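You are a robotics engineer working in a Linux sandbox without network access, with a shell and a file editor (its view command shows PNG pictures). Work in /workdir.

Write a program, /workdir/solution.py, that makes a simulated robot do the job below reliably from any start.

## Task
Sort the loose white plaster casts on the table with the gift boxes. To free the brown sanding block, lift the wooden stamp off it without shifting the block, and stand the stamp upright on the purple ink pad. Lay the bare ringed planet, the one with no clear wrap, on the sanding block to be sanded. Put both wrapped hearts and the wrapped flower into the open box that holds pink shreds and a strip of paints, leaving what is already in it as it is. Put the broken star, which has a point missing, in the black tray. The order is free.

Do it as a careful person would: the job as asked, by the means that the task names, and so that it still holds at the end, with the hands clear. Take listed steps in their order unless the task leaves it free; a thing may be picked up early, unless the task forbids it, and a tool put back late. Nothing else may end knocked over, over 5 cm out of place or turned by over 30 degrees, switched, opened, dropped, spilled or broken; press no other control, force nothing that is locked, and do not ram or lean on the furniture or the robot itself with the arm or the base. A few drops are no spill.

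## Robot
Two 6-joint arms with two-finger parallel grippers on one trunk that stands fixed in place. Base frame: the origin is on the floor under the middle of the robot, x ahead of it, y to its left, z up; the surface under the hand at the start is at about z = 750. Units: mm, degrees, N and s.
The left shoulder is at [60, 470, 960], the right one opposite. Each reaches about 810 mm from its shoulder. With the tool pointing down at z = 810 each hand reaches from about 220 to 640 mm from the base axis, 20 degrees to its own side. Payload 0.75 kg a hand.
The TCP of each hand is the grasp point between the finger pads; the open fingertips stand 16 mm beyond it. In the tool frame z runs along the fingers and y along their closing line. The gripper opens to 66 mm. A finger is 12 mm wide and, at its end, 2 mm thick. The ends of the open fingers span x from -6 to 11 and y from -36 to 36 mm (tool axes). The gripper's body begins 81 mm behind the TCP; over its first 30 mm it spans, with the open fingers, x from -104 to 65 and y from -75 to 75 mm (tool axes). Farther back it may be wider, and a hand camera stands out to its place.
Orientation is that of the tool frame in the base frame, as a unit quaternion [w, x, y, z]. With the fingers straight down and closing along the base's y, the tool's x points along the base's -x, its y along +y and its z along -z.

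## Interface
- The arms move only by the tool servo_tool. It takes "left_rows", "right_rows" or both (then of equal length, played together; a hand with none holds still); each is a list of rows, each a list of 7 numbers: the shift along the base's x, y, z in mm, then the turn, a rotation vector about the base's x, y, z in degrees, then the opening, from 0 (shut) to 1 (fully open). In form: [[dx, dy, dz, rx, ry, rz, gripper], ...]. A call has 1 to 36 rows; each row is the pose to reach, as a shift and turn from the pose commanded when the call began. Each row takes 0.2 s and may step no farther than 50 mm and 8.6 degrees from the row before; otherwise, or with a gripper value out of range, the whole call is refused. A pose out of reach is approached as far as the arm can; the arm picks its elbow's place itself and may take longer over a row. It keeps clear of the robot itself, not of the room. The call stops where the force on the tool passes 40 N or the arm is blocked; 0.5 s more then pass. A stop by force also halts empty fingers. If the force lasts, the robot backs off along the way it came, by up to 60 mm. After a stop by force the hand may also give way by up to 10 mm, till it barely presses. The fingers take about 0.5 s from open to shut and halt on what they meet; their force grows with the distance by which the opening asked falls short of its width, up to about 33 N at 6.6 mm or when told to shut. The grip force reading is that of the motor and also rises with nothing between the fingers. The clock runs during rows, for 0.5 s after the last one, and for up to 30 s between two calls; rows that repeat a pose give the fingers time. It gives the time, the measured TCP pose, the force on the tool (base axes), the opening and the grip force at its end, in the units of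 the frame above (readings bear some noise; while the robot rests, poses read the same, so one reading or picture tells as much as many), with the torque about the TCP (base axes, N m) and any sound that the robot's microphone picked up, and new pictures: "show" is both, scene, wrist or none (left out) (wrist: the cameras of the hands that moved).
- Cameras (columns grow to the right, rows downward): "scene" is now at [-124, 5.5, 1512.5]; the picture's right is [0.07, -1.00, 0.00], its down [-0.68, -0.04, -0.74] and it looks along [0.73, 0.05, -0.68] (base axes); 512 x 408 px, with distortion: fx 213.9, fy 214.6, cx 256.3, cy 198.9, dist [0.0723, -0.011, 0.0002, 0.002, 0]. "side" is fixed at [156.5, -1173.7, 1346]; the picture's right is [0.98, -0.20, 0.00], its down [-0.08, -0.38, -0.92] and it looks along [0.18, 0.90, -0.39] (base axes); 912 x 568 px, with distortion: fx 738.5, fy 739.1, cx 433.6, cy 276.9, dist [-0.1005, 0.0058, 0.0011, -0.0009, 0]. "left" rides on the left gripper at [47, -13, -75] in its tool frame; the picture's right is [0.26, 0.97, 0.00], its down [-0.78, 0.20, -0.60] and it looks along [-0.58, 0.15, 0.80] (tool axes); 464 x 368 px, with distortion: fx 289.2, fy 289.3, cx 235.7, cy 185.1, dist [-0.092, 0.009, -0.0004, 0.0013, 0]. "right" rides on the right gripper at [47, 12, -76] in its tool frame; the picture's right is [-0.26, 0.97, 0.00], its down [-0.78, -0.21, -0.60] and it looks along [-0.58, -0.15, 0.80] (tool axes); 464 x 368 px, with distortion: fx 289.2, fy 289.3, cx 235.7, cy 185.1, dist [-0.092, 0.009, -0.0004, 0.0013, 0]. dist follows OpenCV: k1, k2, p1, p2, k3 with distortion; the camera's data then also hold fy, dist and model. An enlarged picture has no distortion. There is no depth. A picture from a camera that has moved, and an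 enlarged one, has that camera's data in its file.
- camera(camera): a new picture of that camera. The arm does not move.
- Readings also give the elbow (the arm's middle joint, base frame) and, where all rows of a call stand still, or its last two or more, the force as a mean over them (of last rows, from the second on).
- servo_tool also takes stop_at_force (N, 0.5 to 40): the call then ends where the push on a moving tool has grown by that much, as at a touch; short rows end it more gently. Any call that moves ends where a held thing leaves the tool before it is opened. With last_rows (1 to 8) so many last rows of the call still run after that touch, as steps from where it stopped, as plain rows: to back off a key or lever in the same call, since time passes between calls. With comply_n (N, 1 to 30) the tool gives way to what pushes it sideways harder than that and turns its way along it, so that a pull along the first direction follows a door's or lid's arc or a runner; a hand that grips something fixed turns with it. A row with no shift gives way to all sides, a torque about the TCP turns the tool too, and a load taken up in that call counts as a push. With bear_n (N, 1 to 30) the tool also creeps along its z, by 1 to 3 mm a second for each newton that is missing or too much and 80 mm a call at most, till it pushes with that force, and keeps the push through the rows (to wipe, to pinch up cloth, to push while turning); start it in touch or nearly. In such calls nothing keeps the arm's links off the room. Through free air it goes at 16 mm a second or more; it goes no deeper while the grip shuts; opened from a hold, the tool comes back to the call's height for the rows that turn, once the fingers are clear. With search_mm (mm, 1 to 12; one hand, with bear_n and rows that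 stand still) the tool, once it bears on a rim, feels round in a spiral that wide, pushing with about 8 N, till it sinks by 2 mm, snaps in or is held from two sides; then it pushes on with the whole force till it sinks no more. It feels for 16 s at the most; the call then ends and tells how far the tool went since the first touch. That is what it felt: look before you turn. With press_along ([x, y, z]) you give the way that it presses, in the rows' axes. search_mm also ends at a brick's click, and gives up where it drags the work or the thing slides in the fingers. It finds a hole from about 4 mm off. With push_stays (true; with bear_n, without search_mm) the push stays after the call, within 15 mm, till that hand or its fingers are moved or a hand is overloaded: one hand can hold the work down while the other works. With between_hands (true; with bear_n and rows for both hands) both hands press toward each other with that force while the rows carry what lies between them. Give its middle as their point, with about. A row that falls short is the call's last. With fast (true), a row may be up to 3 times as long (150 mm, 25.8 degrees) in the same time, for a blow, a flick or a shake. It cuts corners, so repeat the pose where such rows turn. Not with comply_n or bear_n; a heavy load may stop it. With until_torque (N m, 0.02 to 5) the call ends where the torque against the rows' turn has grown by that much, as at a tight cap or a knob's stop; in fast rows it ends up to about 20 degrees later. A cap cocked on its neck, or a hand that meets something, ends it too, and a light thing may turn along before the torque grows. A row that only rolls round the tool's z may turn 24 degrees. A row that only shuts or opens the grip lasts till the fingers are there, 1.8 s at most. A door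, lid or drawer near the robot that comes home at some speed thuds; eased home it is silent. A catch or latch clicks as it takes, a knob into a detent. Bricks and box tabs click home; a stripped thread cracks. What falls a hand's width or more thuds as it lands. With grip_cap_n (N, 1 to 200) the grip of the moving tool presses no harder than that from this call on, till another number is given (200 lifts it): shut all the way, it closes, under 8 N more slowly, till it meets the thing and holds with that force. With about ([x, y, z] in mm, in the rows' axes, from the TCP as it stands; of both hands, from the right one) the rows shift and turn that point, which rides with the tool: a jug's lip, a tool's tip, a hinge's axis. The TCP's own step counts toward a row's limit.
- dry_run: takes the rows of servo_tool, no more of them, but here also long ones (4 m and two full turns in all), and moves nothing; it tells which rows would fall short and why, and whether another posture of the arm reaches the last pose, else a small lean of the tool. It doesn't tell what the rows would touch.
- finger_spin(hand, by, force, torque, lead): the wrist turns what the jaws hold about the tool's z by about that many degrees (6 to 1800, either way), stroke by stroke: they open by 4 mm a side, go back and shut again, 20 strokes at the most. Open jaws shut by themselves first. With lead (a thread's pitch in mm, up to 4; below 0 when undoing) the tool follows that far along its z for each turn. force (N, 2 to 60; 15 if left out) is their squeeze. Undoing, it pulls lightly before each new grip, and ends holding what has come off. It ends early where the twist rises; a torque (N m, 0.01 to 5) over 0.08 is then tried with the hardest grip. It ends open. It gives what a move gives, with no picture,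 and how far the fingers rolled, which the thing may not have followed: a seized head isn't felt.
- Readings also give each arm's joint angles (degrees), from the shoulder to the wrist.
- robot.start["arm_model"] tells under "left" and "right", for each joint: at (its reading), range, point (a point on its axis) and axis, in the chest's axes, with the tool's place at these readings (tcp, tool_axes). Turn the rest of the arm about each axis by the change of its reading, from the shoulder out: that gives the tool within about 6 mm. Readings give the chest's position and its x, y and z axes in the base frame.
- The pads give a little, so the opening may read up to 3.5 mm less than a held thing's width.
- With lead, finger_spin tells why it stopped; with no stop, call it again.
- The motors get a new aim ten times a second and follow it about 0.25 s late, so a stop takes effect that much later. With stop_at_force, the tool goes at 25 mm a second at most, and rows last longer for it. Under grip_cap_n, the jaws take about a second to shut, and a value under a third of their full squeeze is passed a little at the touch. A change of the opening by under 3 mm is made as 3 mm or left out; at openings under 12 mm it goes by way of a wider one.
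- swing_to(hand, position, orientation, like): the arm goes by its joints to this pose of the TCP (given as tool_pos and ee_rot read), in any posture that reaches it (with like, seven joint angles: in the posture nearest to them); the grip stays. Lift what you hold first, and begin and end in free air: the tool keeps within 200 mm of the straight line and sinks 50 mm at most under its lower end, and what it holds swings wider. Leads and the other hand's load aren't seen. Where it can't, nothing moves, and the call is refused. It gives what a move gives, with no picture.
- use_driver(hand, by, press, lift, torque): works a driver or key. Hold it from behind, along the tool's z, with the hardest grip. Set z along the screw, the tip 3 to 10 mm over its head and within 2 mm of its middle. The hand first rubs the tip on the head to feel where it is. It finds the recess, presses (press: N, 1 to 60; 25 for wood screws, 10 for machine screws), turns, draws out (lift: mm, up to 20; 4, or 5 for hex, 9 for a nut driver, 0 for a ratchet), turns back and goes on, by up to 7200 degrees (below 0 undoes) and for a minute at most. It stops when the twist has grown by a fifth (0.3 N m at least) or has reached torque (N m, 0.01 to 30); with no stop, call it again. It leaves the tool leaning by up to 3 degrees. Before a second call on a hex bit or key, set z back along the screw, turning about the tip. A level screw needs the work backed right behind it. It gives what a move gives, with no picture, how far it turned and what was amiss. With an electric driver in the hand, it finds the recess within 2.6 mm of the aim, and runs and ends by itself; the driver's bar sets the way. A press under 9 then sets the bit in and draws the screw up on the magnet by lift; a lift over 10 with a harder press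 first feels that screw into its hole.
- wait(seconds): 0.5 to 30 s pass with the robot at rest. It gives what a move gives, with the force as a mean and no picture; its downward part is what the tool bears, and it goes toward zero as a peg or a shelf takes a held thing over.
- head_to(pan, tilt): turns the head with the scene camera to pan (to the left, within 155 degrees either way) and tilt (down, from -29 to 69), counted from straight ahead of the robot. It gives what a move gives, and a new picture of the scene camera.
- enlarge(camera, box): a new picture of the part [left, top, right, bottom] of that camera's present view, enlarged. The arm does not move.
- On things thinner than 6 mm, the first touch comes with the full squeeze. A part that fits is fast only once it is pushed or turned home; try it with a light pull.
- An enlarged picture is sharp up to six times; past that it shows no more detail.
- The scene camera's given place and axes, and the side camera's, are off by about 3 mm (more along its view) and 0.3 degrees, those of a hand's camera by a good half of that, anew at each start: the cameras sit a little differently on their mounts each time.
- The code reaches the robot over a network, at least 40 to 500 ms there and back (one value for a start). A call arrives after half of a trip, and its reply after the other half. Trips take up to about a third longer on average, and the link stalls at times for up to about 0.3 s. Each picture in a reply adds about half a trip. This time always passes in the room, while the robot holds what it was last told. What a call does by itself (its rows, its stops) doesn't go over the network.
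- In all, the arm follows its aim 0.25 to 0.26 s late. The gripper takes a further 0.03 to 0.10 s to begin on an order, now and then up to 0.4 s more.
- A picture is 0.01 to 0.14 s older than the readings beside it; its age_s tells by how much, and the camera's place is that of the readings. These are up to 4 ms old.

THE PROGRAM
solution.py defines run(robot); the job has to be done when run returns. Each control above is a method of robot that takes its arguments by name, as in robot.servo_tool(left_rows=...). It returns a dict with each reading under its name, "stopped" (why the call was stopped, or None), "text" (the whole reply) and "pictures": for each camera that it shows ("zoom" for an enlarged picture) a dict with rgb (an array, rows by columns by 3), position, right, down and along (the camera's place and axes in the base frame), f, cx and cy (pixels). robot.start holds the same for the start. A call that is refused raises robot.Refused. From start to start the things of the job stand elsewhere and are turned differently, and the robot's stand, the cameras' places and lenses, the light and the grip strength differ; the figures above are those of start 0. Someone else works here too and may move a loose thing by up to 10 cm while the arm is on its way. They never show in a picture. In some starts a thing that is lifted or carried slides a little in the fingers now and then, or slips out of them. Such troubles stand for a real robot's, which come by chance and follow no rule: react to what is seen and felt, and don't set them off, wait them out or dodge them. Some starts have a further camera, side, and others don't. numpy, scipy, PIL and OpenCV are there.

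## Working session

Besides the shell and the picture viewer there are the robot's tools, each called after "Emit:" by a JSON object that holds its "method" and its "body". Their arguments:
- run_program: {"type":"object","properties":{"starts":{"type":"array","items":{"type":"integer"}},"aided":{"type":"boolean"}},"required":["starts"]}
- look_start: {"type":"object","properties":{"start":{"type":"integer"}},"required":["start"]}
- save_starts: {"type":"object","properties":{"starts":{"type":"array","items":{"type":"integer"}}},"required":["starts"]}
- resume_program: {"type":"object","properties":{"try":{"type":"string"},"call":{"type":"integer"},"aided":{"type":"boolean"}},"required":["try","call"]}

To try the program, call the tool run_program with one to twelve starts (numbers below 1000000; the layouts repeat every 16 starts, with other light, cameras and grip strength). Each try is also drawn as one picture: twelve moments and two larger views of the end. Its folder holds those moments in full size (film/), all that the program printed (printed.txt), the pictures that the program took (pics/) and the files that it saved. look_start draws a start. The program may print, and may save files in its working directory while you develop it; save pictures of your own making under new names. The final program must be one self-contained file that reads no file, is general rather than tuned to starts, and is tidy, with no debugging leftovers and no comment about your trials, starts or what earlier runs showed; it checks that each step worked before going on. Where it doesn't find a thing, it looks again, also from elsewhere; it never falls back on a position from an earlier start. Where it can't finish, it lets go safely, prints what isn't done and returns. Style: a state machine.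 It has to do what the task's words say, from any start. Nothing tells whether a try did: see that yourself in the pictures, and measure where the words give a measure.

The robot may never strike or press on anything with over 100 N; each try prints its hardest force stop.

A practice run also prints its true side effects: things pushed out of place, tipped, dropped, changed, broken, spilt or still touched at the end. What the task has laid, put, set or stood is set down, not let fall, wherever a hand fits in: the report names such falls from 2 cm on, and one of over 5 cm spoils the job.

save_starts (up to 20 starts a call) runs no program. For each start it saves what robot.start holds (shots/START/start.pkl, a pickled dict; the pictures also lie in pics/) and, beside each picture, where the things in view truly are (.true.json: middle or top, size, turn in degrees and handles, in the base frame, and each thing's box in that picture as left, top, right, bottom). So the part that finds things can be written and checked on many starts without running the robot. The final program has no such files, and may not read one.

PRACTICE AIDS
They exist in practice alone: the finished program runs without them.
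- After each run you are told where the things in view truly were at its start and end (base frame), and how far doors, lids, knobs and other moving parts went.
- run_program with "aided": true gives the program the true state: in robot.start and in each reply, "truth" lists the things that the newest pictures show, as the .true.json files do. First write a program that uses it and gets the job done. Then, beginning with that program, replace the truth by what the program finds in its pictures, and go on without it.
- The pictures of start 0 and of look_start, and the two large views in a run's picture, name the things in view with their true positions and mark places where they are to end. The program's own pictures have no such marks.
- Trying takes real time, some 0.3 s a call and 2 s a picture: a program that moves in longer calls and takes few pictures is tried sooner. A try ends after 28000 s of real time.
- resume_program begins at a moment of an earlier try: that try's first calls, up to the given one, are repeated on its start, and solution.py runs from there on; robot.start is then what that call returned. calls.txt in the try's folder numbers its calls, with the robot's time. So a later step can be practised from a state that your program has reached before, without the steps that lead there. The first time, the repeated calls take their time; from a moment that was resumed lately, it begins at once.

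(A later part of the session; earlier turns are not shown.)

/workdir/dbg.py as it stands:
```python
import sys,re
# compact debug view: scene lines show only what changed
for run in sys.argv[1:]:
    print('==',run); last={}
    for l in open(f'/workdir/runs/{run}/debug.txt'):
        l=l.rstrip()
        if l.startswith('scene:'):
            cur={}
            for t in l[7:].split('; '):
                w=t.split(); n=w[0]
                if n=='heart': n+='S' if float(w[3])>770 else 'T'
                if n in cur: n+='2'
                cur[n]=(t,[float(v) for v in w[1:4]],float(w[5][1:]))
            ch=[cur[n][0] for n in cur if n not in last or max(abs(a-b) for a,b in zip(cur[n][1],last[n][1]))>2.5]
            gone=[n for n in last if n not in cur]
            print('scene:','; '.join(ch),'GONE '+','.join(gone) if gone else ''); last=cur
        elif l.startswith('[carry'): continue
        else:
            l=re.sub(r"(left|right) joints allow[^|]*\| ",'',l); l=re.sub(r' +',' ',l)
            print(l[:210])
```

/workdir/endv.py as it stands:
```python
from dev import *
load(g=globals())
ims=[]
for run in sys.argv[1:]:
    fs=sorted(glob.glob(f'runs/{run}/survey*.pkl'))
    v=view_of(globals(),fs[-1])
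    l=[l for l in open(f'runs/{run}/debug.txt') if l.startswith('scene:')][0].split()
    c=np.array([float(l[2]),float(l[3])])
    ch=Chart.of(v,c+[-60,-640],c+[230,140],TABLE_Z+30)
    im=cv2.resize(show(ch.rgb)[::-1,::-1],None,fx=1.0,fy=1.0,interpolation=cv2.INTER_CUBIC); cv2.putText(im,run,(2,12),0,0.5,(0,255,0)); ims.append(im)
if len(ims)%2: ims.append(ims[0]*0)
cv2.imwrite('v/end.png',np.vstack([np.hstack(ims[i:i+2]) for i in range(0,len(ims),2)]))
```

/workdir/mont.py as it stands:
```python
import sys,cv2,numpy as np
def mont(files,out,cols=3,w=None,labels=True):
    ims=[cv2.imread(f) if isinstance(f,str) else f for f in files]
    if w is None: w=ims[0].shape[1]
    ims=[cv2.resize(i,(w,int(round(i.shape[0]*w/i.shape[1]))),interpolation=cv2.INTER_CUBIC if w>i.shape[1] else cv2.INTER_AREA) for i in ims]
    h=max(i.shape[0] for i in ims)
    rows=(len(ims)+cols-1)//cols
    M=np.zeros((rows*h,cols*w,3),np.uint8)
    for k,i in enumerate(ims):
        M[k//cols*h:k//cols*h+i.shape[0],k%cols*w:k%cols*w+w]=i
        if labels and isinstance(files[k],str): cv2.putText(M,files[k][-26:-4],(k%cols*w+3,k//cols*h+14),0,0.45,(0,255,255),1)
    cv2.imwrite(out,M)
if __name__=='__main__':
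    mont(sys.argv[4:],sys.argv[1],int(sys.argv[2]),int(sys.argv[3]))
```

Emit:
{"method": "run_program", "body": {"starts": [124,126,127,128,129,130]}}

```text
start 124: the program ran to its end; ended at 533 s after 259 calls; force stops 0; side effects: none; picture: runs/026_start124/film.png
truly, at the start (base frame, mm): stamp middle [314.0, -220.0, 820.0], turned -90.0 degrees; ink pad middle [310.0, -126.0, 757.0], turned 0.0 degrees; wrapped plaster heart middle [296.0, 295.0, 760.0], turned -9.0 degrees; sample box top [282.0, 129.0, 753.0], turned -88.0 degrees; wrapped plaster flower middle [281.0, 387.0, 760.0], turned 3.0 degrees; wrapped plaster heart middle [313.0, -40.0, 793.0], turned -90.0 degrees; plaster planet middle [315.0, -300.0, 761.0], turned 0.0 degrees; sanding block middle [315.0, -220.0, 766.0], turned -90.0 degrees; broken plaster star middle [286.0, -429.0, 759.0], turned 160.0 degrees; black tray top [430.0, -370.0, 754.0], turned -89.0 degrees; sample box tuck flap middle [376.0, 132.0, 928.0], turned to 59.0 degrees (shut 0.0, open 90.0); gift box lid middle [503.0, 94.0, 965.0], turned to -0.0 degrees (shut 0.0, open 150.0); sample box lid middle [356.0, 131.0, 855.0], turned to 115.0 degrees (shut 0.0, open 150.0); gift box middle [503.0, 78.0, 948.0], turned -180.0 degrees; gift box lid middle [512.0, 181.0, 965.0], turned to -0.0 degrees (shut 0.0, open 150.0); gift box lid middle [506.0, 71.0, 909.0], turned to -0.0 degrees (shut 0.0, open 150.0)
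truly, at the end (base frame, mm): stamp middle [309.0, -123.0, 803.0], turned -1.0 degrees; ink pad middle [311.0, -126.0, 757.0], turned 0.0 degrees; wrapped plaster heart middle [264.0, 122.0, 803.0], turned -70.0 degrees; wrapped plaster flower middle [265.0, 70.0, 798.0], turned -68.0 degrees; wrapped plaster heart middle [268.0, 194.0, 800.0], turned -99.0 degrees; plaster planet middle [315.0, -225.0, 791.0], turned -126.0 degrees; sanding block middle [315.0, -220.0, 766.0], turned -90.0 degrees; broken plaster star middle [429.0, -366.0, 764.0], turned 159.0 degrees; black tray top [430.0, -370.0, 754.0], turned -89.0 degrees; gift box lid middle [473.0, 535.0, 965.0], turned to -0.0 degrees (shut 0.0, open 150.0); gift box middle [473.0, 551.0, 948.0], turned -1.0 degrees; gift box lid middle [492.0, 452.0, 965.0], turned to -0.0 degrees (shut 0.0, open 150.0); gift box middle [492.0, 436.0, 948.0], turned 180.0 degrees; gift box lid middle [492.0, 548.0, 909.0], turned to -0.0 degrees (shut 0.0, open 150.0); gift box middle [492.0, 564.0, 892.0], turned 1.0 degrees; gift box lid middle [500.0, 429.0, 909.0], turned to -0.0 degrees (shut 0.0, open 150.0)
truly, parts that move: sample box tuck flap turns from 0 (shut) to 90 (open) degrees: 59 at the start, 59 to 59 on the way, 59 at the end; gift box lid turns from 0 (shut) to 150 (open) degrees: -0 at the start, -0 to -0 on the way, -0 at the end; sample box lid turns from 0 (shut) to 150 (open) degrees: 115 at the start, 115 to 115 on the way, 115 at the end; gift box lid turns from 0 (shut) to 150 (open) degrees: -0 at the start, -0 to -0 on the way, -0 at the end; gift box lid turns from 0 (shut) to 150 (open) degrees: -0 at the start, -0 to -0 on the way, -0 at the end; gift box lid turns from 0 (shut) to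 150 (open) degrees: -0 at the start, -0 to -0 on the way, -0 at the end; gift box lid turns from 0 (shut) to 150 (open) degrees: -0 at the start, -0 to -0 on the way, -0 at the end; gift box lid turns from 0 (shut) to 150 (open) degrees: -0 at the start, -0 to -0 on the way, -0 at the end
Trouble in 'aim': the stamp isn't where it was
Done.

start 126: the program ran to its end; ended at 507 s after 251 calls; force stops 0; side effects: none; picture: runs/026_start126/film.png
truly, at the start (base frame, mm): stamp middle [314.0, -120.0, 820.0], turned -90.0 degrees; ink pad middle [310.0, -26.0, 757.0], turned 0.0 degrees; wrapped plaster heart middle [292.0, 435.0, 760.0], turned 116.0 degrees; sample box top [282.0, 229.0, 753.0], turned -88.0 degrees; wrapped plaster flower middle [303.0, 535.0, 760.0], turned -46.0 degrees; wrapped plaster heart middle [313.0, 60.0, 793.0], turned -90.0 degrees; plaster planet middle [315.0, -200.0, 761.0], turned 0.0 degrees; sanding block middle [315.0, -120.0, 766.0], turned -90.0 degrees; broken plaster star middle [282.0, -361.0, 759.0], turned -81.0 degrees; black tray top [430.0, -270.0, 754.0], turned -89.0 degrees; sample box tuck flap middle [376.0, 232.0, 928.0], turned to 59.0 degrees (shut 0.0, open 90.0); gift box lid middle [503.0, 194.0, 965.0], turned to -0.0 degrees (shut 0.0, open 150.0); sample box lid middle [356.0, 231.0, 855.0], turned to 115.0 degrees (shut 0.0, open 150.0); gift box middle [503.0, 178.0, 948.0], turned -180.0 degrees; gift box lid middle [512.0, 281.0, 965.0], turned to -0.0 degrees (shut 0.0, open 150.0); gift box lid middle [506.0, 171.0, 909.0], turned to -0.0 degrees (shut 0.0, open 150.0)
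truly, at the end (base frame, mm): stamp middle [310.0, -23.0, 803.0], turned -6.0 degrees; ink pad middle [310.0, -26.0, 757.0], turned 0.0 degrees; wrapped plaster heart middle [267.0, 236.0, 802.0], turned 62.0 degrees; sample box top [283.0, 229.0, 753.0], turned -89.0 degrees; wrapped plaster flower middle [266.0, 165.0, 798.0], turned -128.0 degrees; wrapped plaster heart middle [262.0, 297.0, 799.0], turned -109.0 degrees; plaster planet middle [313.0, -118.0, 790.0], turned -35.0 degrees; sanding block middle [315.0, -119.0, 766.0], turned -90.0 degrees; broken plaster star middle [431.0, -266.0, 764.0], turned -151.0 degrees; black tray top [430.0, -270.0, 754.0], turned -89.0 degrees; gift box lid middle [492.0, 552.0, 965.0], turned to -0.0 degrees (shut 0.0, open 150.0); gift box middle [492.0, 536.0, 948.0], turned 180.0 degrees; gift box lid middle [473.0, 635.0, 965.0], turned to -0.0 degrees (shut 0.0, open 150.0); gift box middle [473.0, 651.0, 948.0], turned -1.0 degrees; gift box lid middle [500.0, 529.0, 909.0], turned to -0.0 degrees (shut 0.0, open 150.0); gift box lid middle [515.0, 395.0, 965.0], turned to -0.0 degrees (shut 0.0, open 150.0)
truly, parts that move: sample box tuck flap turns from 0 (shut) to 90 (open) degrees: 59 at the start, 59 to 59 on the way, 59 at the end; gift box lid turns from 0 (shut) to 150 (open) degrees: -0 at the start, -0 to -0 on the way, -0 at the end; sample box lid turns from 0 (shut) to 150 (open) degrees: 115 at the start, 115 to 115.2 on the way, 115.2 at the end; gift box lid turns from 0 (shut) to 150 (open) degrees: -0 at the start, -0 to -0 on the way, -0 at the end; gift box lid turns from 0 (shut) to 150 (open) degrees: -0 at the start, -0 to -0 on the way, -0 at the end; gift box lid turns from 0 (shut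) to 150 (open) degrees: -0 at the start, -0 to -0 on the way, -0 at the end; gift box lid turns from 0 (shut) to 150 (open) degrees: -0 at the start, -0 to -0 on the way, -0 at the end; gift box lid turns from 0 (shut) to 150 (open) degrees: -0 at the start, -0 to -0 on the way, -0 at the end
Trouble in 'aim': the heart isn't where it was
Done.

start 127: the program ran to its end; ended at 585 s after 269 calls; force stops 0; side effects: none; picture: runs/026_start127/film.png
truly, at the start (base frame, mm): stamp middle [414.0, -170.0, 820.0], turned -90.0 degrees; ink pad middle [410.0, -76.0, 757.0], turned 0.0 degrees; wrapped plaster heart middle [413.0, 340.0, 760.0], turned -90.0 degrees; sample box top [382.0, 179.0, 753.0], turned -88.0 degrees; wrapped plaster flower middle [389.0, 441.0, 760.0], turned 91.0 degrees; wrapped plaster heart middle [413.0, 10.0, 793.0], turned -90.0 degrees; plaster planet middle [415.0, -250.0, 761.0], turned 0.0 degrees; sanding block middle [415.0, -170.0, 766.0], turned -90.0 degrees; broken plaster star middle [430.0, -327.0, 759.0], turned 4.0 degrees; black tray top [530.0, -320.0, 754.0], turned -89.0 degrees; sample box tuck flap middle [476.0, 182.0, 928.0], turned to 59.0 degrees (shut 0.0, open 90.0); sample box lid middle [456.0, 181.0, 855.0], turned to 115.0 degrees (shut 0.0, open 150.0); orange paint pot lid middle [410.0, 138.0, 797.0], turned to -0.0 degrees (shut 0.0, open 160.0); pink paint pot lid middle [410.0, 109.0, 797.0], turned to -0.0 degrees (shut 0.0, open 160.0); green paint pot lid middle [409.0, 166.0, 797.0], turned to -0.0 degrees (shut 0.0, open 160.0); yellow paint pot lid middle [408.0, 195.0, 797.0], turned to -0.0 degrees (shut 0.0, open 160.0)
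truly, at the end (base frame, mm): stamp middle [415.0, -76.0, 803.0], turned -163.0 degrees; ink pad middle [411.0, -75.0, 757.0], turned 0.0 degrees; wrapped plaster heart middle [367.0, 187.0, 802.0], turned -90.0 degrees; sample box top [385.0, 180.0, 753.0], turned -89.0 degrees; wrapped plaster flower middle [372.0, 240.0, 799.0], turned 61.0 degrees; wrapped plaster heart middle [370.0, 120.0, 799.0], turned -88.0 degrees; plaster planet middle [411.0, -162.0, 790.0], turned -79.0 degrees; sanding block middle [415.0, -170.0, 766.0], turned -90.0 degrees; broken plaster star middle [532.0, -326.0, 764.0], turned 4.0 degrees; black tray top [530.0, -320.0, 754.0], turned -89.0 degrees; gift box lid middle [573.0, 585.0, 965.0], turned to -0.0 degrees (shut 0.0, open 150.0); gift box lid middle [592.0, 502.0, 965.0], turned to -0.0 degrees (shut 0.0, open 150.0); gift box middle [573.0, 601.0, 948.0], turned -1.0 degrees; gift box middle [592.0, 486.0, 948.0], turned 180.0 degrees; gift box lid middle [593.0, 598.0, 909.0], turned to -0.0 degrees (shut 0.0, open 150.0); gift box lid middle [600.0, 479.0, 909.0], turned to -0.0 degrees (shut 0.0, open 150.0)
truly, parts that move: sample box tuck flap turns from 0 (shut) to 90 (open) degrees: 59 at the start, 59 to 59 on the way, 59 at the end; sample box lid turns from 0 (shut) to 150 (open) degrees: 115 at the start, 115 to 115 on the way, 115 at the end; orange paint pot lid turns from 0 (shut) to 160 (open) degrees: -0 at the start, -0 to -0 on the way, -0 at the end; pink paint pot lid turns from 0 (shut) to 160 (open) degrees: -0 at the start, -0 to -0 on the way, -0 at the end; green paint pot lid turns from 0 (shut) to 160 (open) degrees: -0 at the start, -0 to -0 on the way, -0 at the end; yellow paint pot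 lid turns from 0 (shut) to 160 (open) degrees: -0 at the start, -0 to -0 on the way, -0 at the end; gift box lid turns from 0 (shut) to 150 (open) degrees: -0 at the start, -0 to -0 on the way, -0 at the end; gift box lid turns from 0 (shut) to 150 (open) degrees: -0 at the start, -0 to -0 on the way, -0 at the end
Done.

start 128: the program ran to its end; ended at 435 s after 222 calls; force stops 0; side effects: none; picture: runs/026_start128/film.png
truly, at the start (base frame, mm): stamp middle [364.0, -120.0, 820.0], turned -90.0 degrees; ink pad middle [360.0, -26.0, 757.0], turned 0.0 degrees; wrapped plaster heart middle [355.0, 420.0, 760.0], turned -169.0 degrees; sample box top [332.0, 229.0, 753.0], turned -88.0 degrees; wrapped plaster flower middle [366.0, 571.0, 761.0], turned -17.0 degrees; wrapped plaster heart middle [363.0, 60.0, 793.0], turned -90.0 degrees; plaster planet middle [365.0, -200.0, 761.0], turned 0.0 degrees; sanding block middle [365.0, -120.0, 766.0], turned -90.0 degrees; broken plaster star middle [325.0, -375.0, 759.0], turned 80.0 degrees; black tray top [503.0, -286.0, 754.0], turned 65.0 degrees; sample box tuck flap middle [426.0, 232.0, 928.0], turned to 59.0 degrees (shut 0.0, open 90.0); gift box lid middle [546.0, -84.0, 909.0], turned to -0.0 degrees (shut 0.0, open 150.0); gift box middle [547.0, -68.0, 892.0], turned -2.0 degrees; sample box lid middle [406.0, 231.0, 855.0], turned to 115.0 degrees (shut 0.0, open 150.0); gift box lid middle [553.0, 194.0, 965.0], turned to -0.0 degrees (shut 0.0, open 150.0); gift box lid middle [552.0, -42.0, 853.0], turned to -0.0 degrees (shut 0.0, open 150.0)
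truly, at the end (base frame, mm): stamp middle [360.0, -27.0, 803.0], turned -175.0 degrees; ink pad middle [361.0, -25.0, 757.0], turned 0.0 degrees; wrapped plaster heart middle [319.0, 221.0, 802.0], turned 100.0 degrees; sample box top [332.0, 230.0, 753.0], turned -90.0 degrees; wrapped plaster flower middle [311.0, 165.0, 798.0], turned -71.0 degrees; wrapped plaster heart middle [311.0, 296.0, 799.0], turned -105.0 degrees; plaster planet middle [362.0, -119.0, 790.0], turned -104.0 degrees; sanding block middle [365.0, -120.0, 766.0], turned -90.0 degrees; broken plaster star middle [506.0, -286.0, 764.0], turned 117.0 degrees; black tray top [503.0, -286.0, 754.0], turned 65.0 degrees; gift box lid middle [542.0, 552.0, 965.0], turned to -0.0 degrees (shut 0.0, open 150.0); gift box lid middle [523.0, 635.0, 965.0], turned to -0.0 degrees (shut 0.0, open 150.0); gift box middle [542.0, 536.0, 948.0], turned 180.0 degrees; gift box middle [523.0, 651.0, 948.0], turned -1.0 degrees; gift box lid middle [550.0, 529.0, 909.0], turned to -0.0 degrees (shut 0.0, open 150.0); gift box lid middle [565.0, 395.0, 965.0], turned to -0.0 degrees (shut 0.0, open 150.0)
truly, parts that move: sample box tuck flap turns from 0 (shut) to 90 (open) degrees: 59 at the start, 59 to 59 on the way, 59 at the end; gift box lid turns from 0 (shut) to 150 (open) degrees: -0 at the start, -0 to -0 on the way, -0 at the end; sample box lid turns from 0 (shut) to 150 (open) degrees: 115 at the start, 115 to 116.5 on the way, 116.5 at the end; gift box lid turns from 0 (shut) to 150 (open) degrees: -0 at the start, -0 to -0 on the way, -0 at the end; gift box lid turns from 0 (shut) to 150 (open) degrees: -0 at the start, -0 to -0 on the way, -0 at the end; gift box lid turns from 0 (shut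) to 150 (open) degrees: -0 at the start, -0 to -0 on the way, -0 at the end; gift box lid turns from 0 (shut) to 150 (open) degrees: -0 at the start, -0 to -0 on the way, -0 at the end; gift box lid turns from 0 (shut) to 150 (open) degrees: -0 at the start, -0 to -0 on the way, -0 at the end
Done.

start 129: the program ran to its end; ended at 395 s after 226 calls; force stops 0; side effects: none; picture: runs/026_start129/film.png
truly, at the start (base frame, mm): stamp middle [414.0, -270.0, 820.0], turned -90.0 degrees; ink pad middle [410.0, -176.0, 757.0], turned 0.0 degrees; wrapped plaster heart middle [389.0, 250.0, 760.0], turned 93.0 degrees; sample box top [382.0, 79.0, 753.0], turned -88.0 degrees; wrapped plaster flower middle [398.0, 396.0, 760.0], turned 115.0 degrees; wrapped plaster heart middle [413.0, -90.0, 793.0], turned -90.0 degrees; plaster planet middle [415.0, -350.0, 761.0], turned 0.0 degrees; sanding block middle [415.0, -270.0, 766.0], turned -90.0 degrees; broken plaster star middle [393.0, -463.0, 759.0], turned -129.0 degrees; black tray top [530.0, -420.0, 754.0], turned -89.0 degrees; sample box tuck flap middle [476.0, 82.0, 928.0], turned to 59.0 degrees (shut 0.0, open 90.0); sample box lid middle [456.0, 81.0, 855.0], turned to 115.0 degrees (shut 0.0, open 150.0); orange paint pot lid middle [409.0, 38.0, 797.0], turned to -0.0 degrees (shut 0.0, open 160.0); pink paint pot lid middle [410.0, 9.0, 797.0], turned to -0.0 degrees (shut 0.0, open 160.0); green paint pot lid middle [409.0, 66.0, 797.0], turned to -0.0 degrees (shut 0.0, open 160.0); yellow paint pot lid middle [408.0, 95.0, 797.0], turned to -0.0 degrees (shut 0.0, open 160.0)
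truly, at the end (base frame, mm): stamp middle [416.0, -180.0, 803.0], turned -174.0 degrees; ink pad middle [411.0, -175.0, 757.0], turned 0.0 degrees; wrapped plaster heart middle [372.0, 67.0, 802.0], turned 110.0 degrees; wrapped plaster flower middle [362.0, 142.0, 799.0], turned 81.0 degrees; wrapped plaster heart middle [362.0, 5.0, 798.0], turned -81.0 degrees; plaster planet middle [407.0, -272.0, 790.0], turned -87.0 degrees; sanding block middle [414.0, -270.0, 766.0], turned -90.0 degrees; broken plaster star middle [528.0, -417.0, 764.0], turned -148.0 degrees; black tray top [530.0, -420.0, 754.0], turned -89.0 degrees; gift box lid middle [573.0, 485.0, 965.0], turned to -0.0 degrees (shut 0.0, open 150.0); gift box middle [573.0, 501.0, 948.0], turned -1.0 degrees; gift box lid middle [592.0, 402.0, 965.0], turned to -0.0 degrees (shut 0.0, open 150.0); gift box lid middle [592.0, 498.0, 909.0], turned to -0.0 degrees (shut 0.0, open 150.0); gift box middle [592.0, 386.0, 948.0], turned 180.0 degrees; gift box middle [592.0, 514.0, 892.0], turned 1.0 degrees; card offcut middle [450.0, -550.0, 751.0], turned -90.0 degrees
truly, parts that move: sample box tuck flap turns from 0 (shut) to 90 (open) degrees: 59 at the start, 59 to 59 on the way, 59 at the end; sample box lid turns from 0 (shut) to 150 (open) degrees: 115 at the start, 115 to 115 on the way, 115 at the end; orange paint pot lid turns from 0 (shut) to 160 (open) degrees: -0 at the start, -0 to -0 on the way, -0 at the end; pink paint pot lid turns from 0 (shut) to 160 (open) degrees: -0 at the start, -0 to -0 on the way, -0 at the end; green paint pot lid turns from 0 (shut) to 160 (open) degrees: -0 at the start, -0 to -0 on the way, -0 at the end; yellow paint pot lid turns from 0 (shut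) to 160 (open) degrees: -0 at the start, -0 to -0 on the way, -0 at the end; gift box lid turns from 0 (shut) to 150 (open) degrees: -0 at the start, -0 to -0 on the way, -0 at the end; gift box lid turns from 0 (shut) to 150 (open) degrees: -0 at the start, -0 to -0 on the way, -0 at the end
Done.

start 130: the program ran to its end; ended at 478 s after 237 calls; force stops 0; side effects: none; picture: runs/026_start130/film.png
truly, at the start (base frame, mm): stamp middle [364.0, -170.0, 820.0], turned -90.0 degrees; ink pad middle [360.0, -76.0, 757.0], turned 0.0 degrees; wrapped plaster heart middle [326.0, 345.0, 760.0], turned -167.0 degrees; sample box top [332.0, 179.0, 753.0], turned -88.0 degrees; wrapped plaster flower middle [353.0, 487.0, 760.0], turned -155.0 degrees; wrapped plaster heart middle [363.0, 10.0, 793.0], turned -90.0 degrees; plaster planet middle [365.0, -250.0, 761.0], turned 0.0 degrees; sanding block middle [365.0, -170.0, 766.0], turned -90.0 degrees; broken plaster star middle [337.0, -335.0, 759.0], turned -176.0 degrees; black tray top [501.0, -329.0, 754.0], turned 88.0 degrees; sample box tuck flap middle [426.0, 182.0, 928.0], turned to 59.0 degrees (shut 0.0, open 90.0); sample box lid middle [406.0, 181.0, 855.0], turned to 115.0 degrees (shut 0.0, open 150.0); orange paint pot lid middle [360.0, 138.0, 797.0], turned to -0.0 degrees (shut 0.0, open 160.0); pink paint pot lid middle [360.0, 109.0, 797.0], turned to -0.0 degrees (shut 0.0, open 160.0); green paint pot lid middle [359.0, 166.0, 797.0], turned to -0.0 degrees (shut 0.0, open 160.0); gift box lid middle [553.0, 144.0, 965.0], turned to -0.0 degrees (shut 0.0, open 150.0)
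truly, at the end (base frame, mm): stamp middle [367.0, -78.0, 803.0], turned -176.0 degrees; ink pad middle [361.0, -75.0, 757.0], turned 0.0 degrees; wrapped plaster heart middle [317.0, 186.0, 802.0], turned 64.0 degrees; sample box top [333.0, 179.0, 753.0], turned -89.0 degrees; wrapped plaster flower middle [313.0, 111.0, 798.0], turned 164.0 degrees; wrapped plaster heart middle [315.0, 250.0, 800.0], turned -107.0 degrees; plaster planet middle [363.0, -168.0, 790.0], turned -51.0 degrees; sanding block middle [365.0, -170.0, 766.0], turned -90.0 degrees; broken plaster star middle [503.0, -326.0, 764.0], turned -179.0 degrees; black tray top [501.0, -329.0, 754.0], turned 88.0 degrees; gift box lid middle [523.0, 585.0, 965.0], turned to -0.0 degrees (shut 0.0, open 150.0); gift box lid middle [542.0, 502.0, 965.0], turned to -0.0 degrees (shut 0.0, open 150.0); gift box middle [523.0, 601.0, 948.0], turned -1.0 degrees; gift box middle [542.0, 486.0, 948.0], turned 180.0 degrees; gift box lid middle [543.0, 598.0, 909.0], turned to -0.0 degrees (shut 0.0, open 150.0); gift box lid middle [550.0, 479.0, 909.0], turned to -0.0 degrees (shut 0.0, open 150.0)
truly, parts that move: sample box tuck flap turns from 0 (shut) to 90 (open) degrees: 59 at the start, 59 to 59 on the way, 59 at the end; sample box lid turns from 0 (shut) to 150 (open) degrees: 115 at the start, 115 to 115.3 on the way, 115.3 at the end; orange paint pot lid turns from 0 (shut) to 160 (open) degrees: -0 at the start, -0 to -0 on the way, -0 at the end; pink paint pot lid turns from 0 (shut) to 160 (open) degrees: -0 at the start, -0 to -0 on the way, -0 at the end; green paint pot lid turns from 0 (shut) to 160 (open) degrees: -0 at the start, -0 to -0 on the way, -0 at the end; gift box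 lid turns from 0 (shut) to 150 (open) degrees: -0 at the start, -0 to -0 on the way, -0 at the end; gift box lid turns from 0 (shut) to 150 (open) degrees: -0 at the start, -0 to -0 on the way, -0 at the end; gift box lid turns from 0 (shut) to 150 (open) degrees: -0 at the start, -0 to -0 on the way, -0 at the end
Trouble in 'grip': the fingers missed the heart
Done.
```

```bash
cd /workdir; python3 endv.py 026_start124 026_start126 026_start127 026_start128 026_start129 026_start130; python3 dbg.py 026_start124 026_start126 026_start130 | grep -v " cal " | grep -v "^ feel" | grep -B4 -A4 TROUBLE; cut -c1-260 v/l39.txt; cat runs/02[36]_*/debug.txt | grep "look stamp"
```

```text
 gains {-63.0: -0.07, 63.0: 0.52, 0.0: -0.05}
[choose call 63 t 132]
MOVE stamp: right y59 l4 q5=44 room9 turn-90 up16 bk0 tip0 slot None cost6 to [ 304.8 -127.2 764.5]
 look stamp shift [ 1.5 -4.5] turn -12 score 0.48 pics 6 call 66
TROUBLE the stamp isn't where it was call 66
[recover call 66 t 144]
scene:  
[choose call 72 t 148]
MOVE stamp: right y-47 l12 q5=51 room11 turn90 up16 bk0 tip0 slot None cost6 to [ 304.8 -127.2 764.5]
--
 gains {-63.0: 0.52, 0.0: -0.01}
[choose call 216 t 415]
MOVE heart: left y77 l8 q5=25 room9 turn-60 up32 bk11 tip9 slot 0.0 cost22 to [260.9 231.8 790. ]
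 look heart shift [ 10. -16.] turn -6 score 0.22 pics 8 call 219
TROUBLE the heart isn't where it was call 219
[recover call 219 t 444]
scene: heart 287 408 750 y119 s0.67 
[choose call 226 t 452]
MOVE heart: left y-107 l0 q5=25 room9 turn-50 up32 bk26 tip9 slot 0.0 cost30 to [260.9 231.8 790. ]
--
MOVE PRE heart: left y68 l-16 q5=34 room2 turn60 up16 bk0 tip0 slot None cost55 to [338.2 430. 750. ]
 look heart shift [ 1.5 -1.5] turn 7 score 0.52 pics 7 call 193
 down miss [ 0.5 -0.5 -0.1 0.2 -0.1 -0.1] gap 66.0 f 16
 shut miss [-0.2 -0.4 1.7 0.3 -0.1 -0.3] gap 0.0 f -7
TROUBLE the fingers missed the heart call 200
[recover call 200 t 404]
scene: heart 337 376 750 y-158 s0.75 
[choose call 208 t 414]
MOVE heart: left y-31 l12 q5=13 room6 turn-130 up32 bk28 tip18 slot 0.0 cost41 to [308.2 176.3 790. ]
10 heart [ 51. 219.] boxx 382.0 yaw -68 gap 18 21s ok PRE heart l y-23 l40 q5=26 room21 t-30 up16 bk0,0 q4=-150>-97,34 gNone cost26 | heart l y-145 l-4 q5=31 room12 t-10 up32 bk32,0 q4=5>5,43 g63.0 cost25
12 lower [ 53. 277.] boxx 282.0 yaw -2 gap 20 8s ok PRE lower l y27 l40 q5=36 room5 t0 PUSH q4=107>100,38 gNone cost70 | lower l y-123 l-20 q5=29 room9 t-40 up24 bk17,0 q4=43>31,40 g63.0 cost18
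2  star [  74. -572.] boxx 332.0 yaw -176 gap 4 1s ok  star r y-177 l0 q5=35 room28 t0 up32 bk0,0 q4=0>0,50 gNone cost5
0 lanet [ -13. -446.] boxx 332.0 yaw 0 gap 22 1s ok lanet r y13 l12 q5=23 room14 t-60 up16 bk0,0 q4=-17>-13,57 gNone cost8
2 heart [ -1. 215.] boxx 332.0 yaw -178 gap 40 15s ok heart l y-132 l0 q5=28 room11 t-50 up32 bk15,0 q4=0>0,42 g63.0 cost17
1 lower [ 47. 271.] boxx 382.0 yaw 104 gap 25 1s ok lower l y-136 l-32 q5=38 room9 t-30 up24 bk40,0 q4=56>46,45 g63.0 cost22
10  star [  85. -686.] boxx 382.0 yaw 4 gap 82 0s ok  star r y5 l0 q5=43 room60 t0 up32 bk0,0 q4=0>0,60 gNone cost4
6 lanet [  83. -442.] boxx 282.0 yaw -3 gap 12 3s ok lanet r y-17 l8 q5=31 room9 t-20 up16 bk26,0 q4=-12>-11,46 gNone cost8
2 heart [ 27. 243.] boxx 332.0 yaw -164 gap 8 4s ok heart l y-125 l-24 q5=30 room5 t-40 up24 bk20,0 q4=51>42,34 g63.0 cost29
0 lower [  5. 362.] boxx 332.0 yaw -24 gap 68 12s ok lower l y-144 l-8 q5=18 room13 t-10 up24 bk22,0 q4=5>12,35 g63.0 cost31
13  star [  55. -642.] boxx 382.0 yaw 65 gap 47 1s ok  star r y66 l0 q5=39 room60 t-30 up32 bk0,0 q4=0>0,56 gNone cost5
13 lanet [  -3. -506.] boxx 382.0 yaw 15 gap 40 2s ok lanet r y-179 l12 q5=51 room18 t-110 up16 bk0,0 q4=5>10,40 gNone cost6
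4 heart [ -5. 169.] boxx 382.0 yaw -173 gap 28 4s ok heart l y-46 l20 q5=11 room8 t70 up32 bk0,0 q4=-21>25,50 g63.0 cost42
6 lower [  6. 300.] boxx 282.0 yaw 82 gap 67 8s ok lower l y83 l16 q5=26 room14 t-60 up32 bk0,0 q4=37>26,37 g63.0 cost20
  look stamp shift [-1.  0.] turn -2 score 0.58 pics 7 call 69
  look stamp shift [ 2.  -2.5] turn 4 score 0.53 pics 6 call 66
  look stamp shift [ 2.  -3.5] turn -2 score 0.67 pics 6 call 68
  look stamp shift [ 1.5 -3.5] turn -6 score 0.62 pics 7 call 67
  look stamp shift [ 1.  -3.5] turn -16 score 0.48 pics 7 call 70
  look stamp shift [2.  0.5] turn 4 score 0.49 pics 8 call 79
  look stamp shift [ 1.5 -4.5] turn -12 score 0.48 pics 6 call 66
  look stamp shift [ 3.  -0.5] turn 1 score 0.58 pics 7 call 75
  look stamp shift [ 0.5 -0.5] turn -5 score 0.55 pics 6 call 62
  look stamp shift [ 2.  -2.5] turn -7 score 0.53 pics 7 call 69
  look stamp shift [ 1.5 -3.5] turn -4 score 0.61 pics 6 call 63
  look stamp shift [ 2.5 -3. ] turn -6 score 0.50 pics 6 call 68
  look stamp shift [ 2.5 -3. ] turn -4 score 0.55 pics 6 call 64
```

View /workdir/v/end.png

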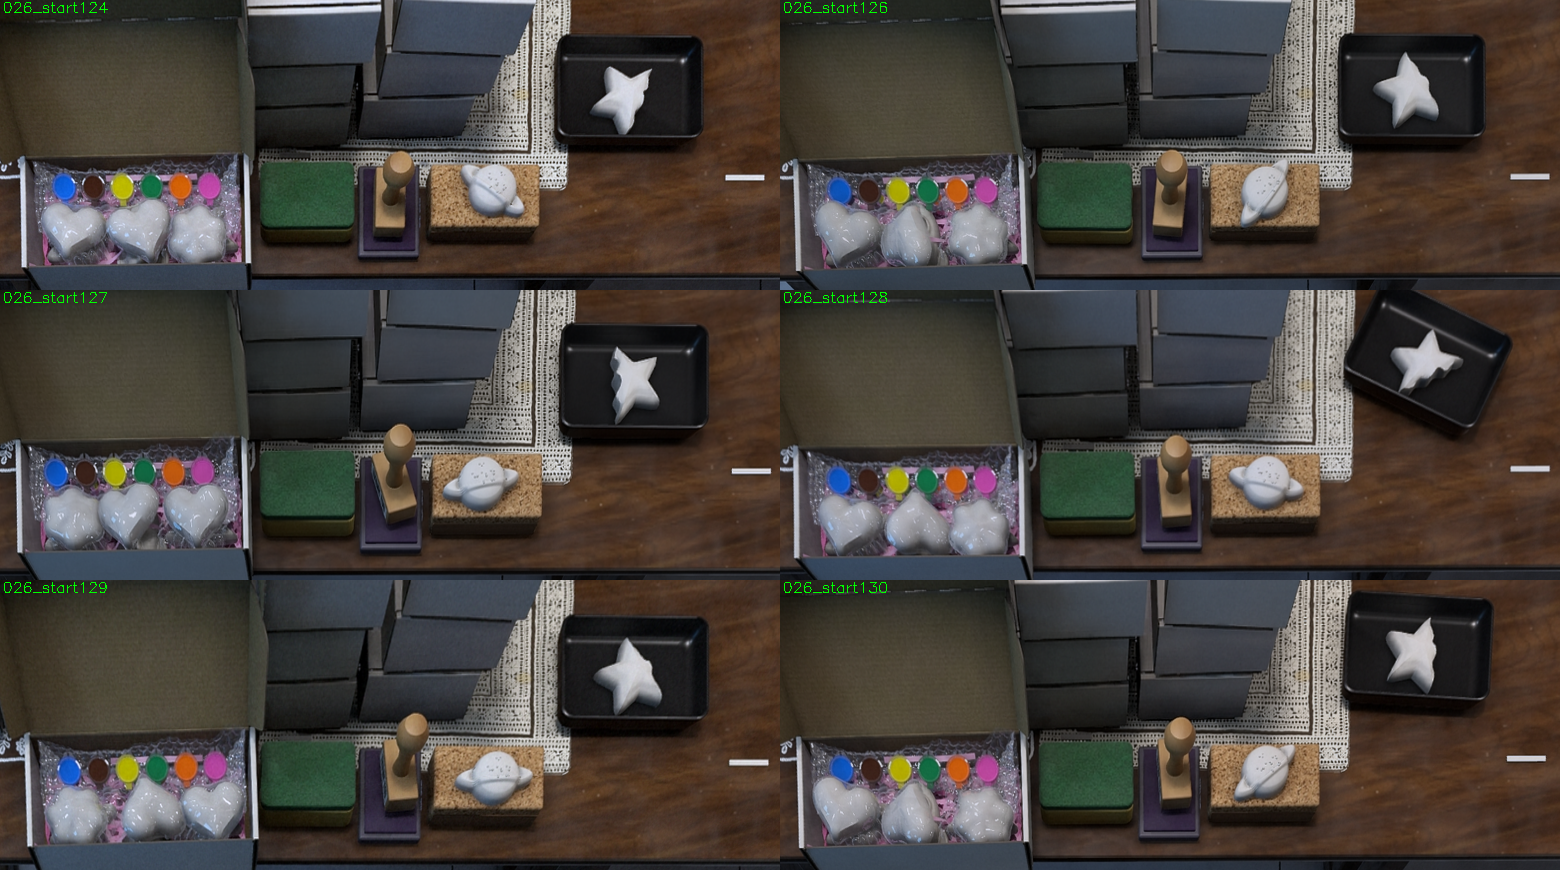

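```bash
cd /workdir; python3 - <<'EOF'
import glob,re,subprocess
fs=[]
for run in ['023_start125','026_start124','026_start127','023_start120']:
    looks=[l for l in open(f'runs/{run}/debug.txt') if l.startswith('  look')]
    J=sorted(glob.glob(f'runs/{run}/d*_look.jpg'))
    fs+=[j for j,l in zip(J,looks) if 'look stamp' in l]
print(fs); subprocess.run(['python3','mont.py','v/m.png','3','520']+fs)
EOF
```

```text
['runs/023_start125/d06_look.jpg', 'runs/023_start125/d09_look.jpg', 'runs/026_start124/d06_look.jpg', 'runs/026_start124/d09_look.jpg', 'runs/026_start127/d06_look.jpg', 'runs/023_start120/d06_look.jpg']
```

View /workdir/v/m.png

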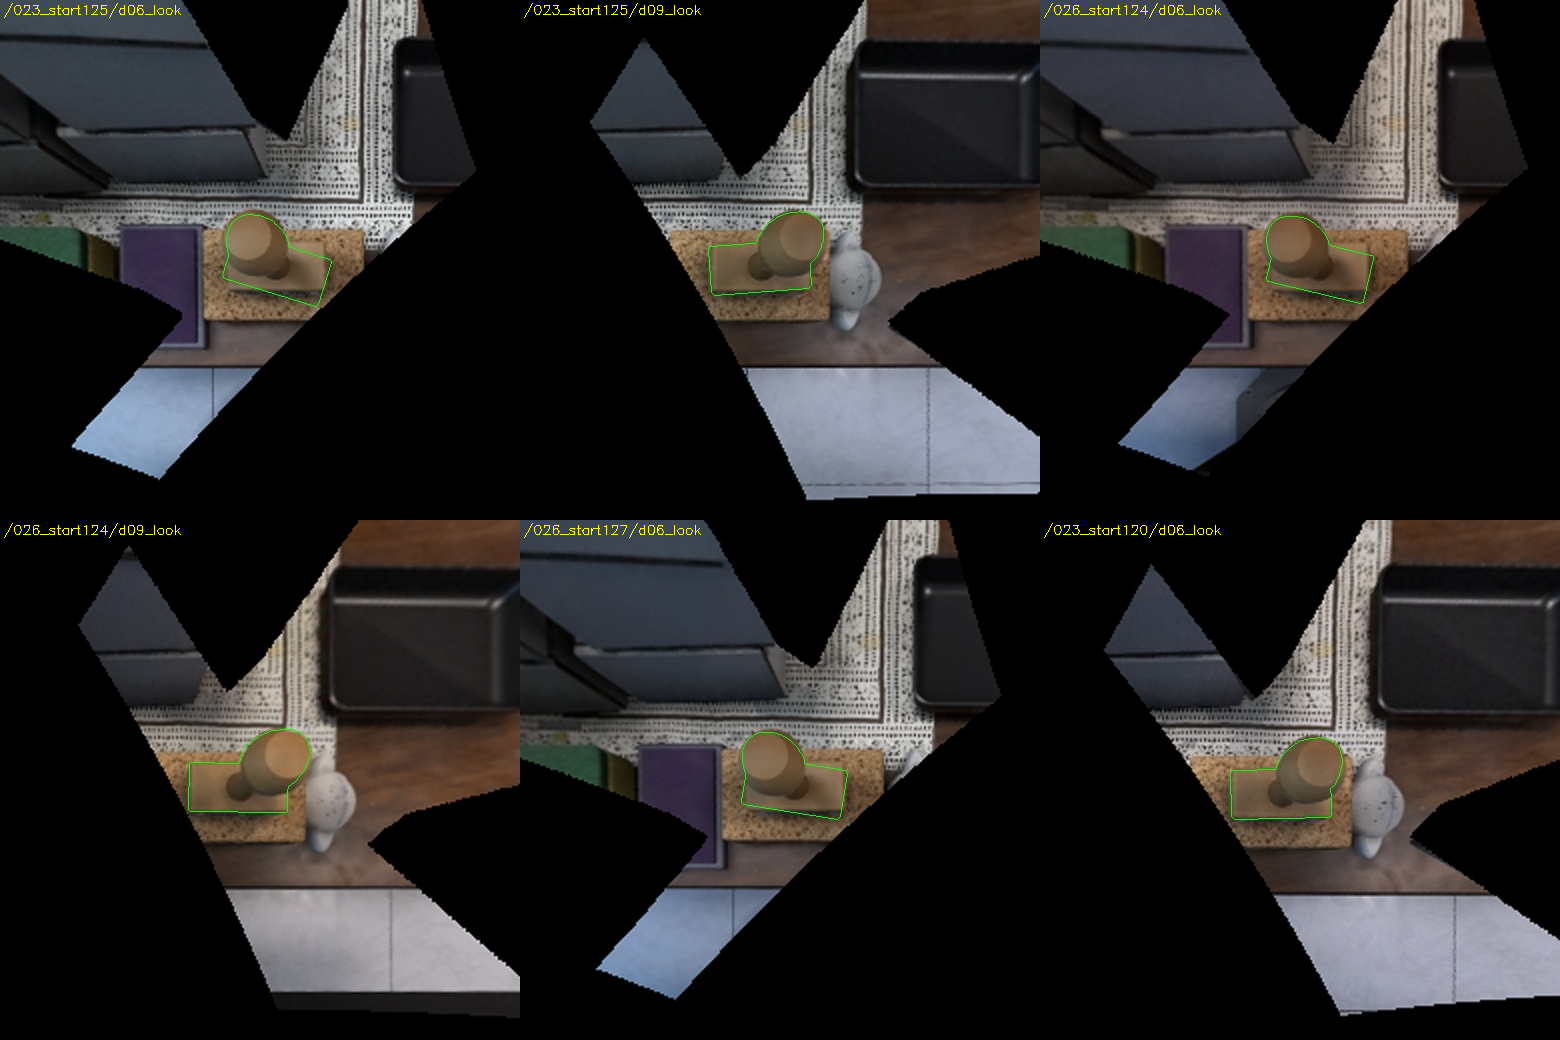

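```bash
cd /workdir; cat pf.py; ls runs/026_start124/pics | sed -n 1,6p; ls runs/026_start124/pics | grep right | head -20; cat runs/026_start124/pics/$(ls runs/026_start124/pics | grep right.json | tail -1)
```

```text
from dev import *
def picfile(run,call):
    """file of the wrist picture taken in this call"""
    L=log(run); cams=[(c,o['camera']) for c,n,o,r in L if n=='camera' and o['camera']!='scene']
    fs=[f for f in sorted(glob.glob(f'runs/{run}/pics/*.png')) if f.endswith(('left.png','right.png')) and '/000_' not in f]
    return dict(zip([c for c,_ in cams],fs))[call]
if __name__=='__main__':
    print(*[picfile(sys.argv[1],int(c)) for c in sys.argv[2:]])
000_left.json
000_left.png
000_right.json
000_right.png
000_scene.json
000_scene.png
000_right.json
000_right.png
032_right.json
032_right.png
035_right.json
035_right.png
038_right.json
038_right.png
040_right.json
040_right.png
043_right.json
043_right.png
083_right.json
083_right.png
093_right.json
093_right.png
099_right.json
099_right.png
109_right.json
109_right.png
{"position": [348.9, -197.8, 878.2], "right": [0.6569, -0.7539, -0.012], "down": [-0.6373, -0.5636, 0.5255], "along": [-0.4029, -0.3376, -0.8507], "f": 289.2, "cx": 235.7, "cy": 185.1, "fy": 289.3, "dist": [-0.092, 0.009, -0.0004, 0.0013, 0], "model": "radial", "age_s": 0.088}
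```

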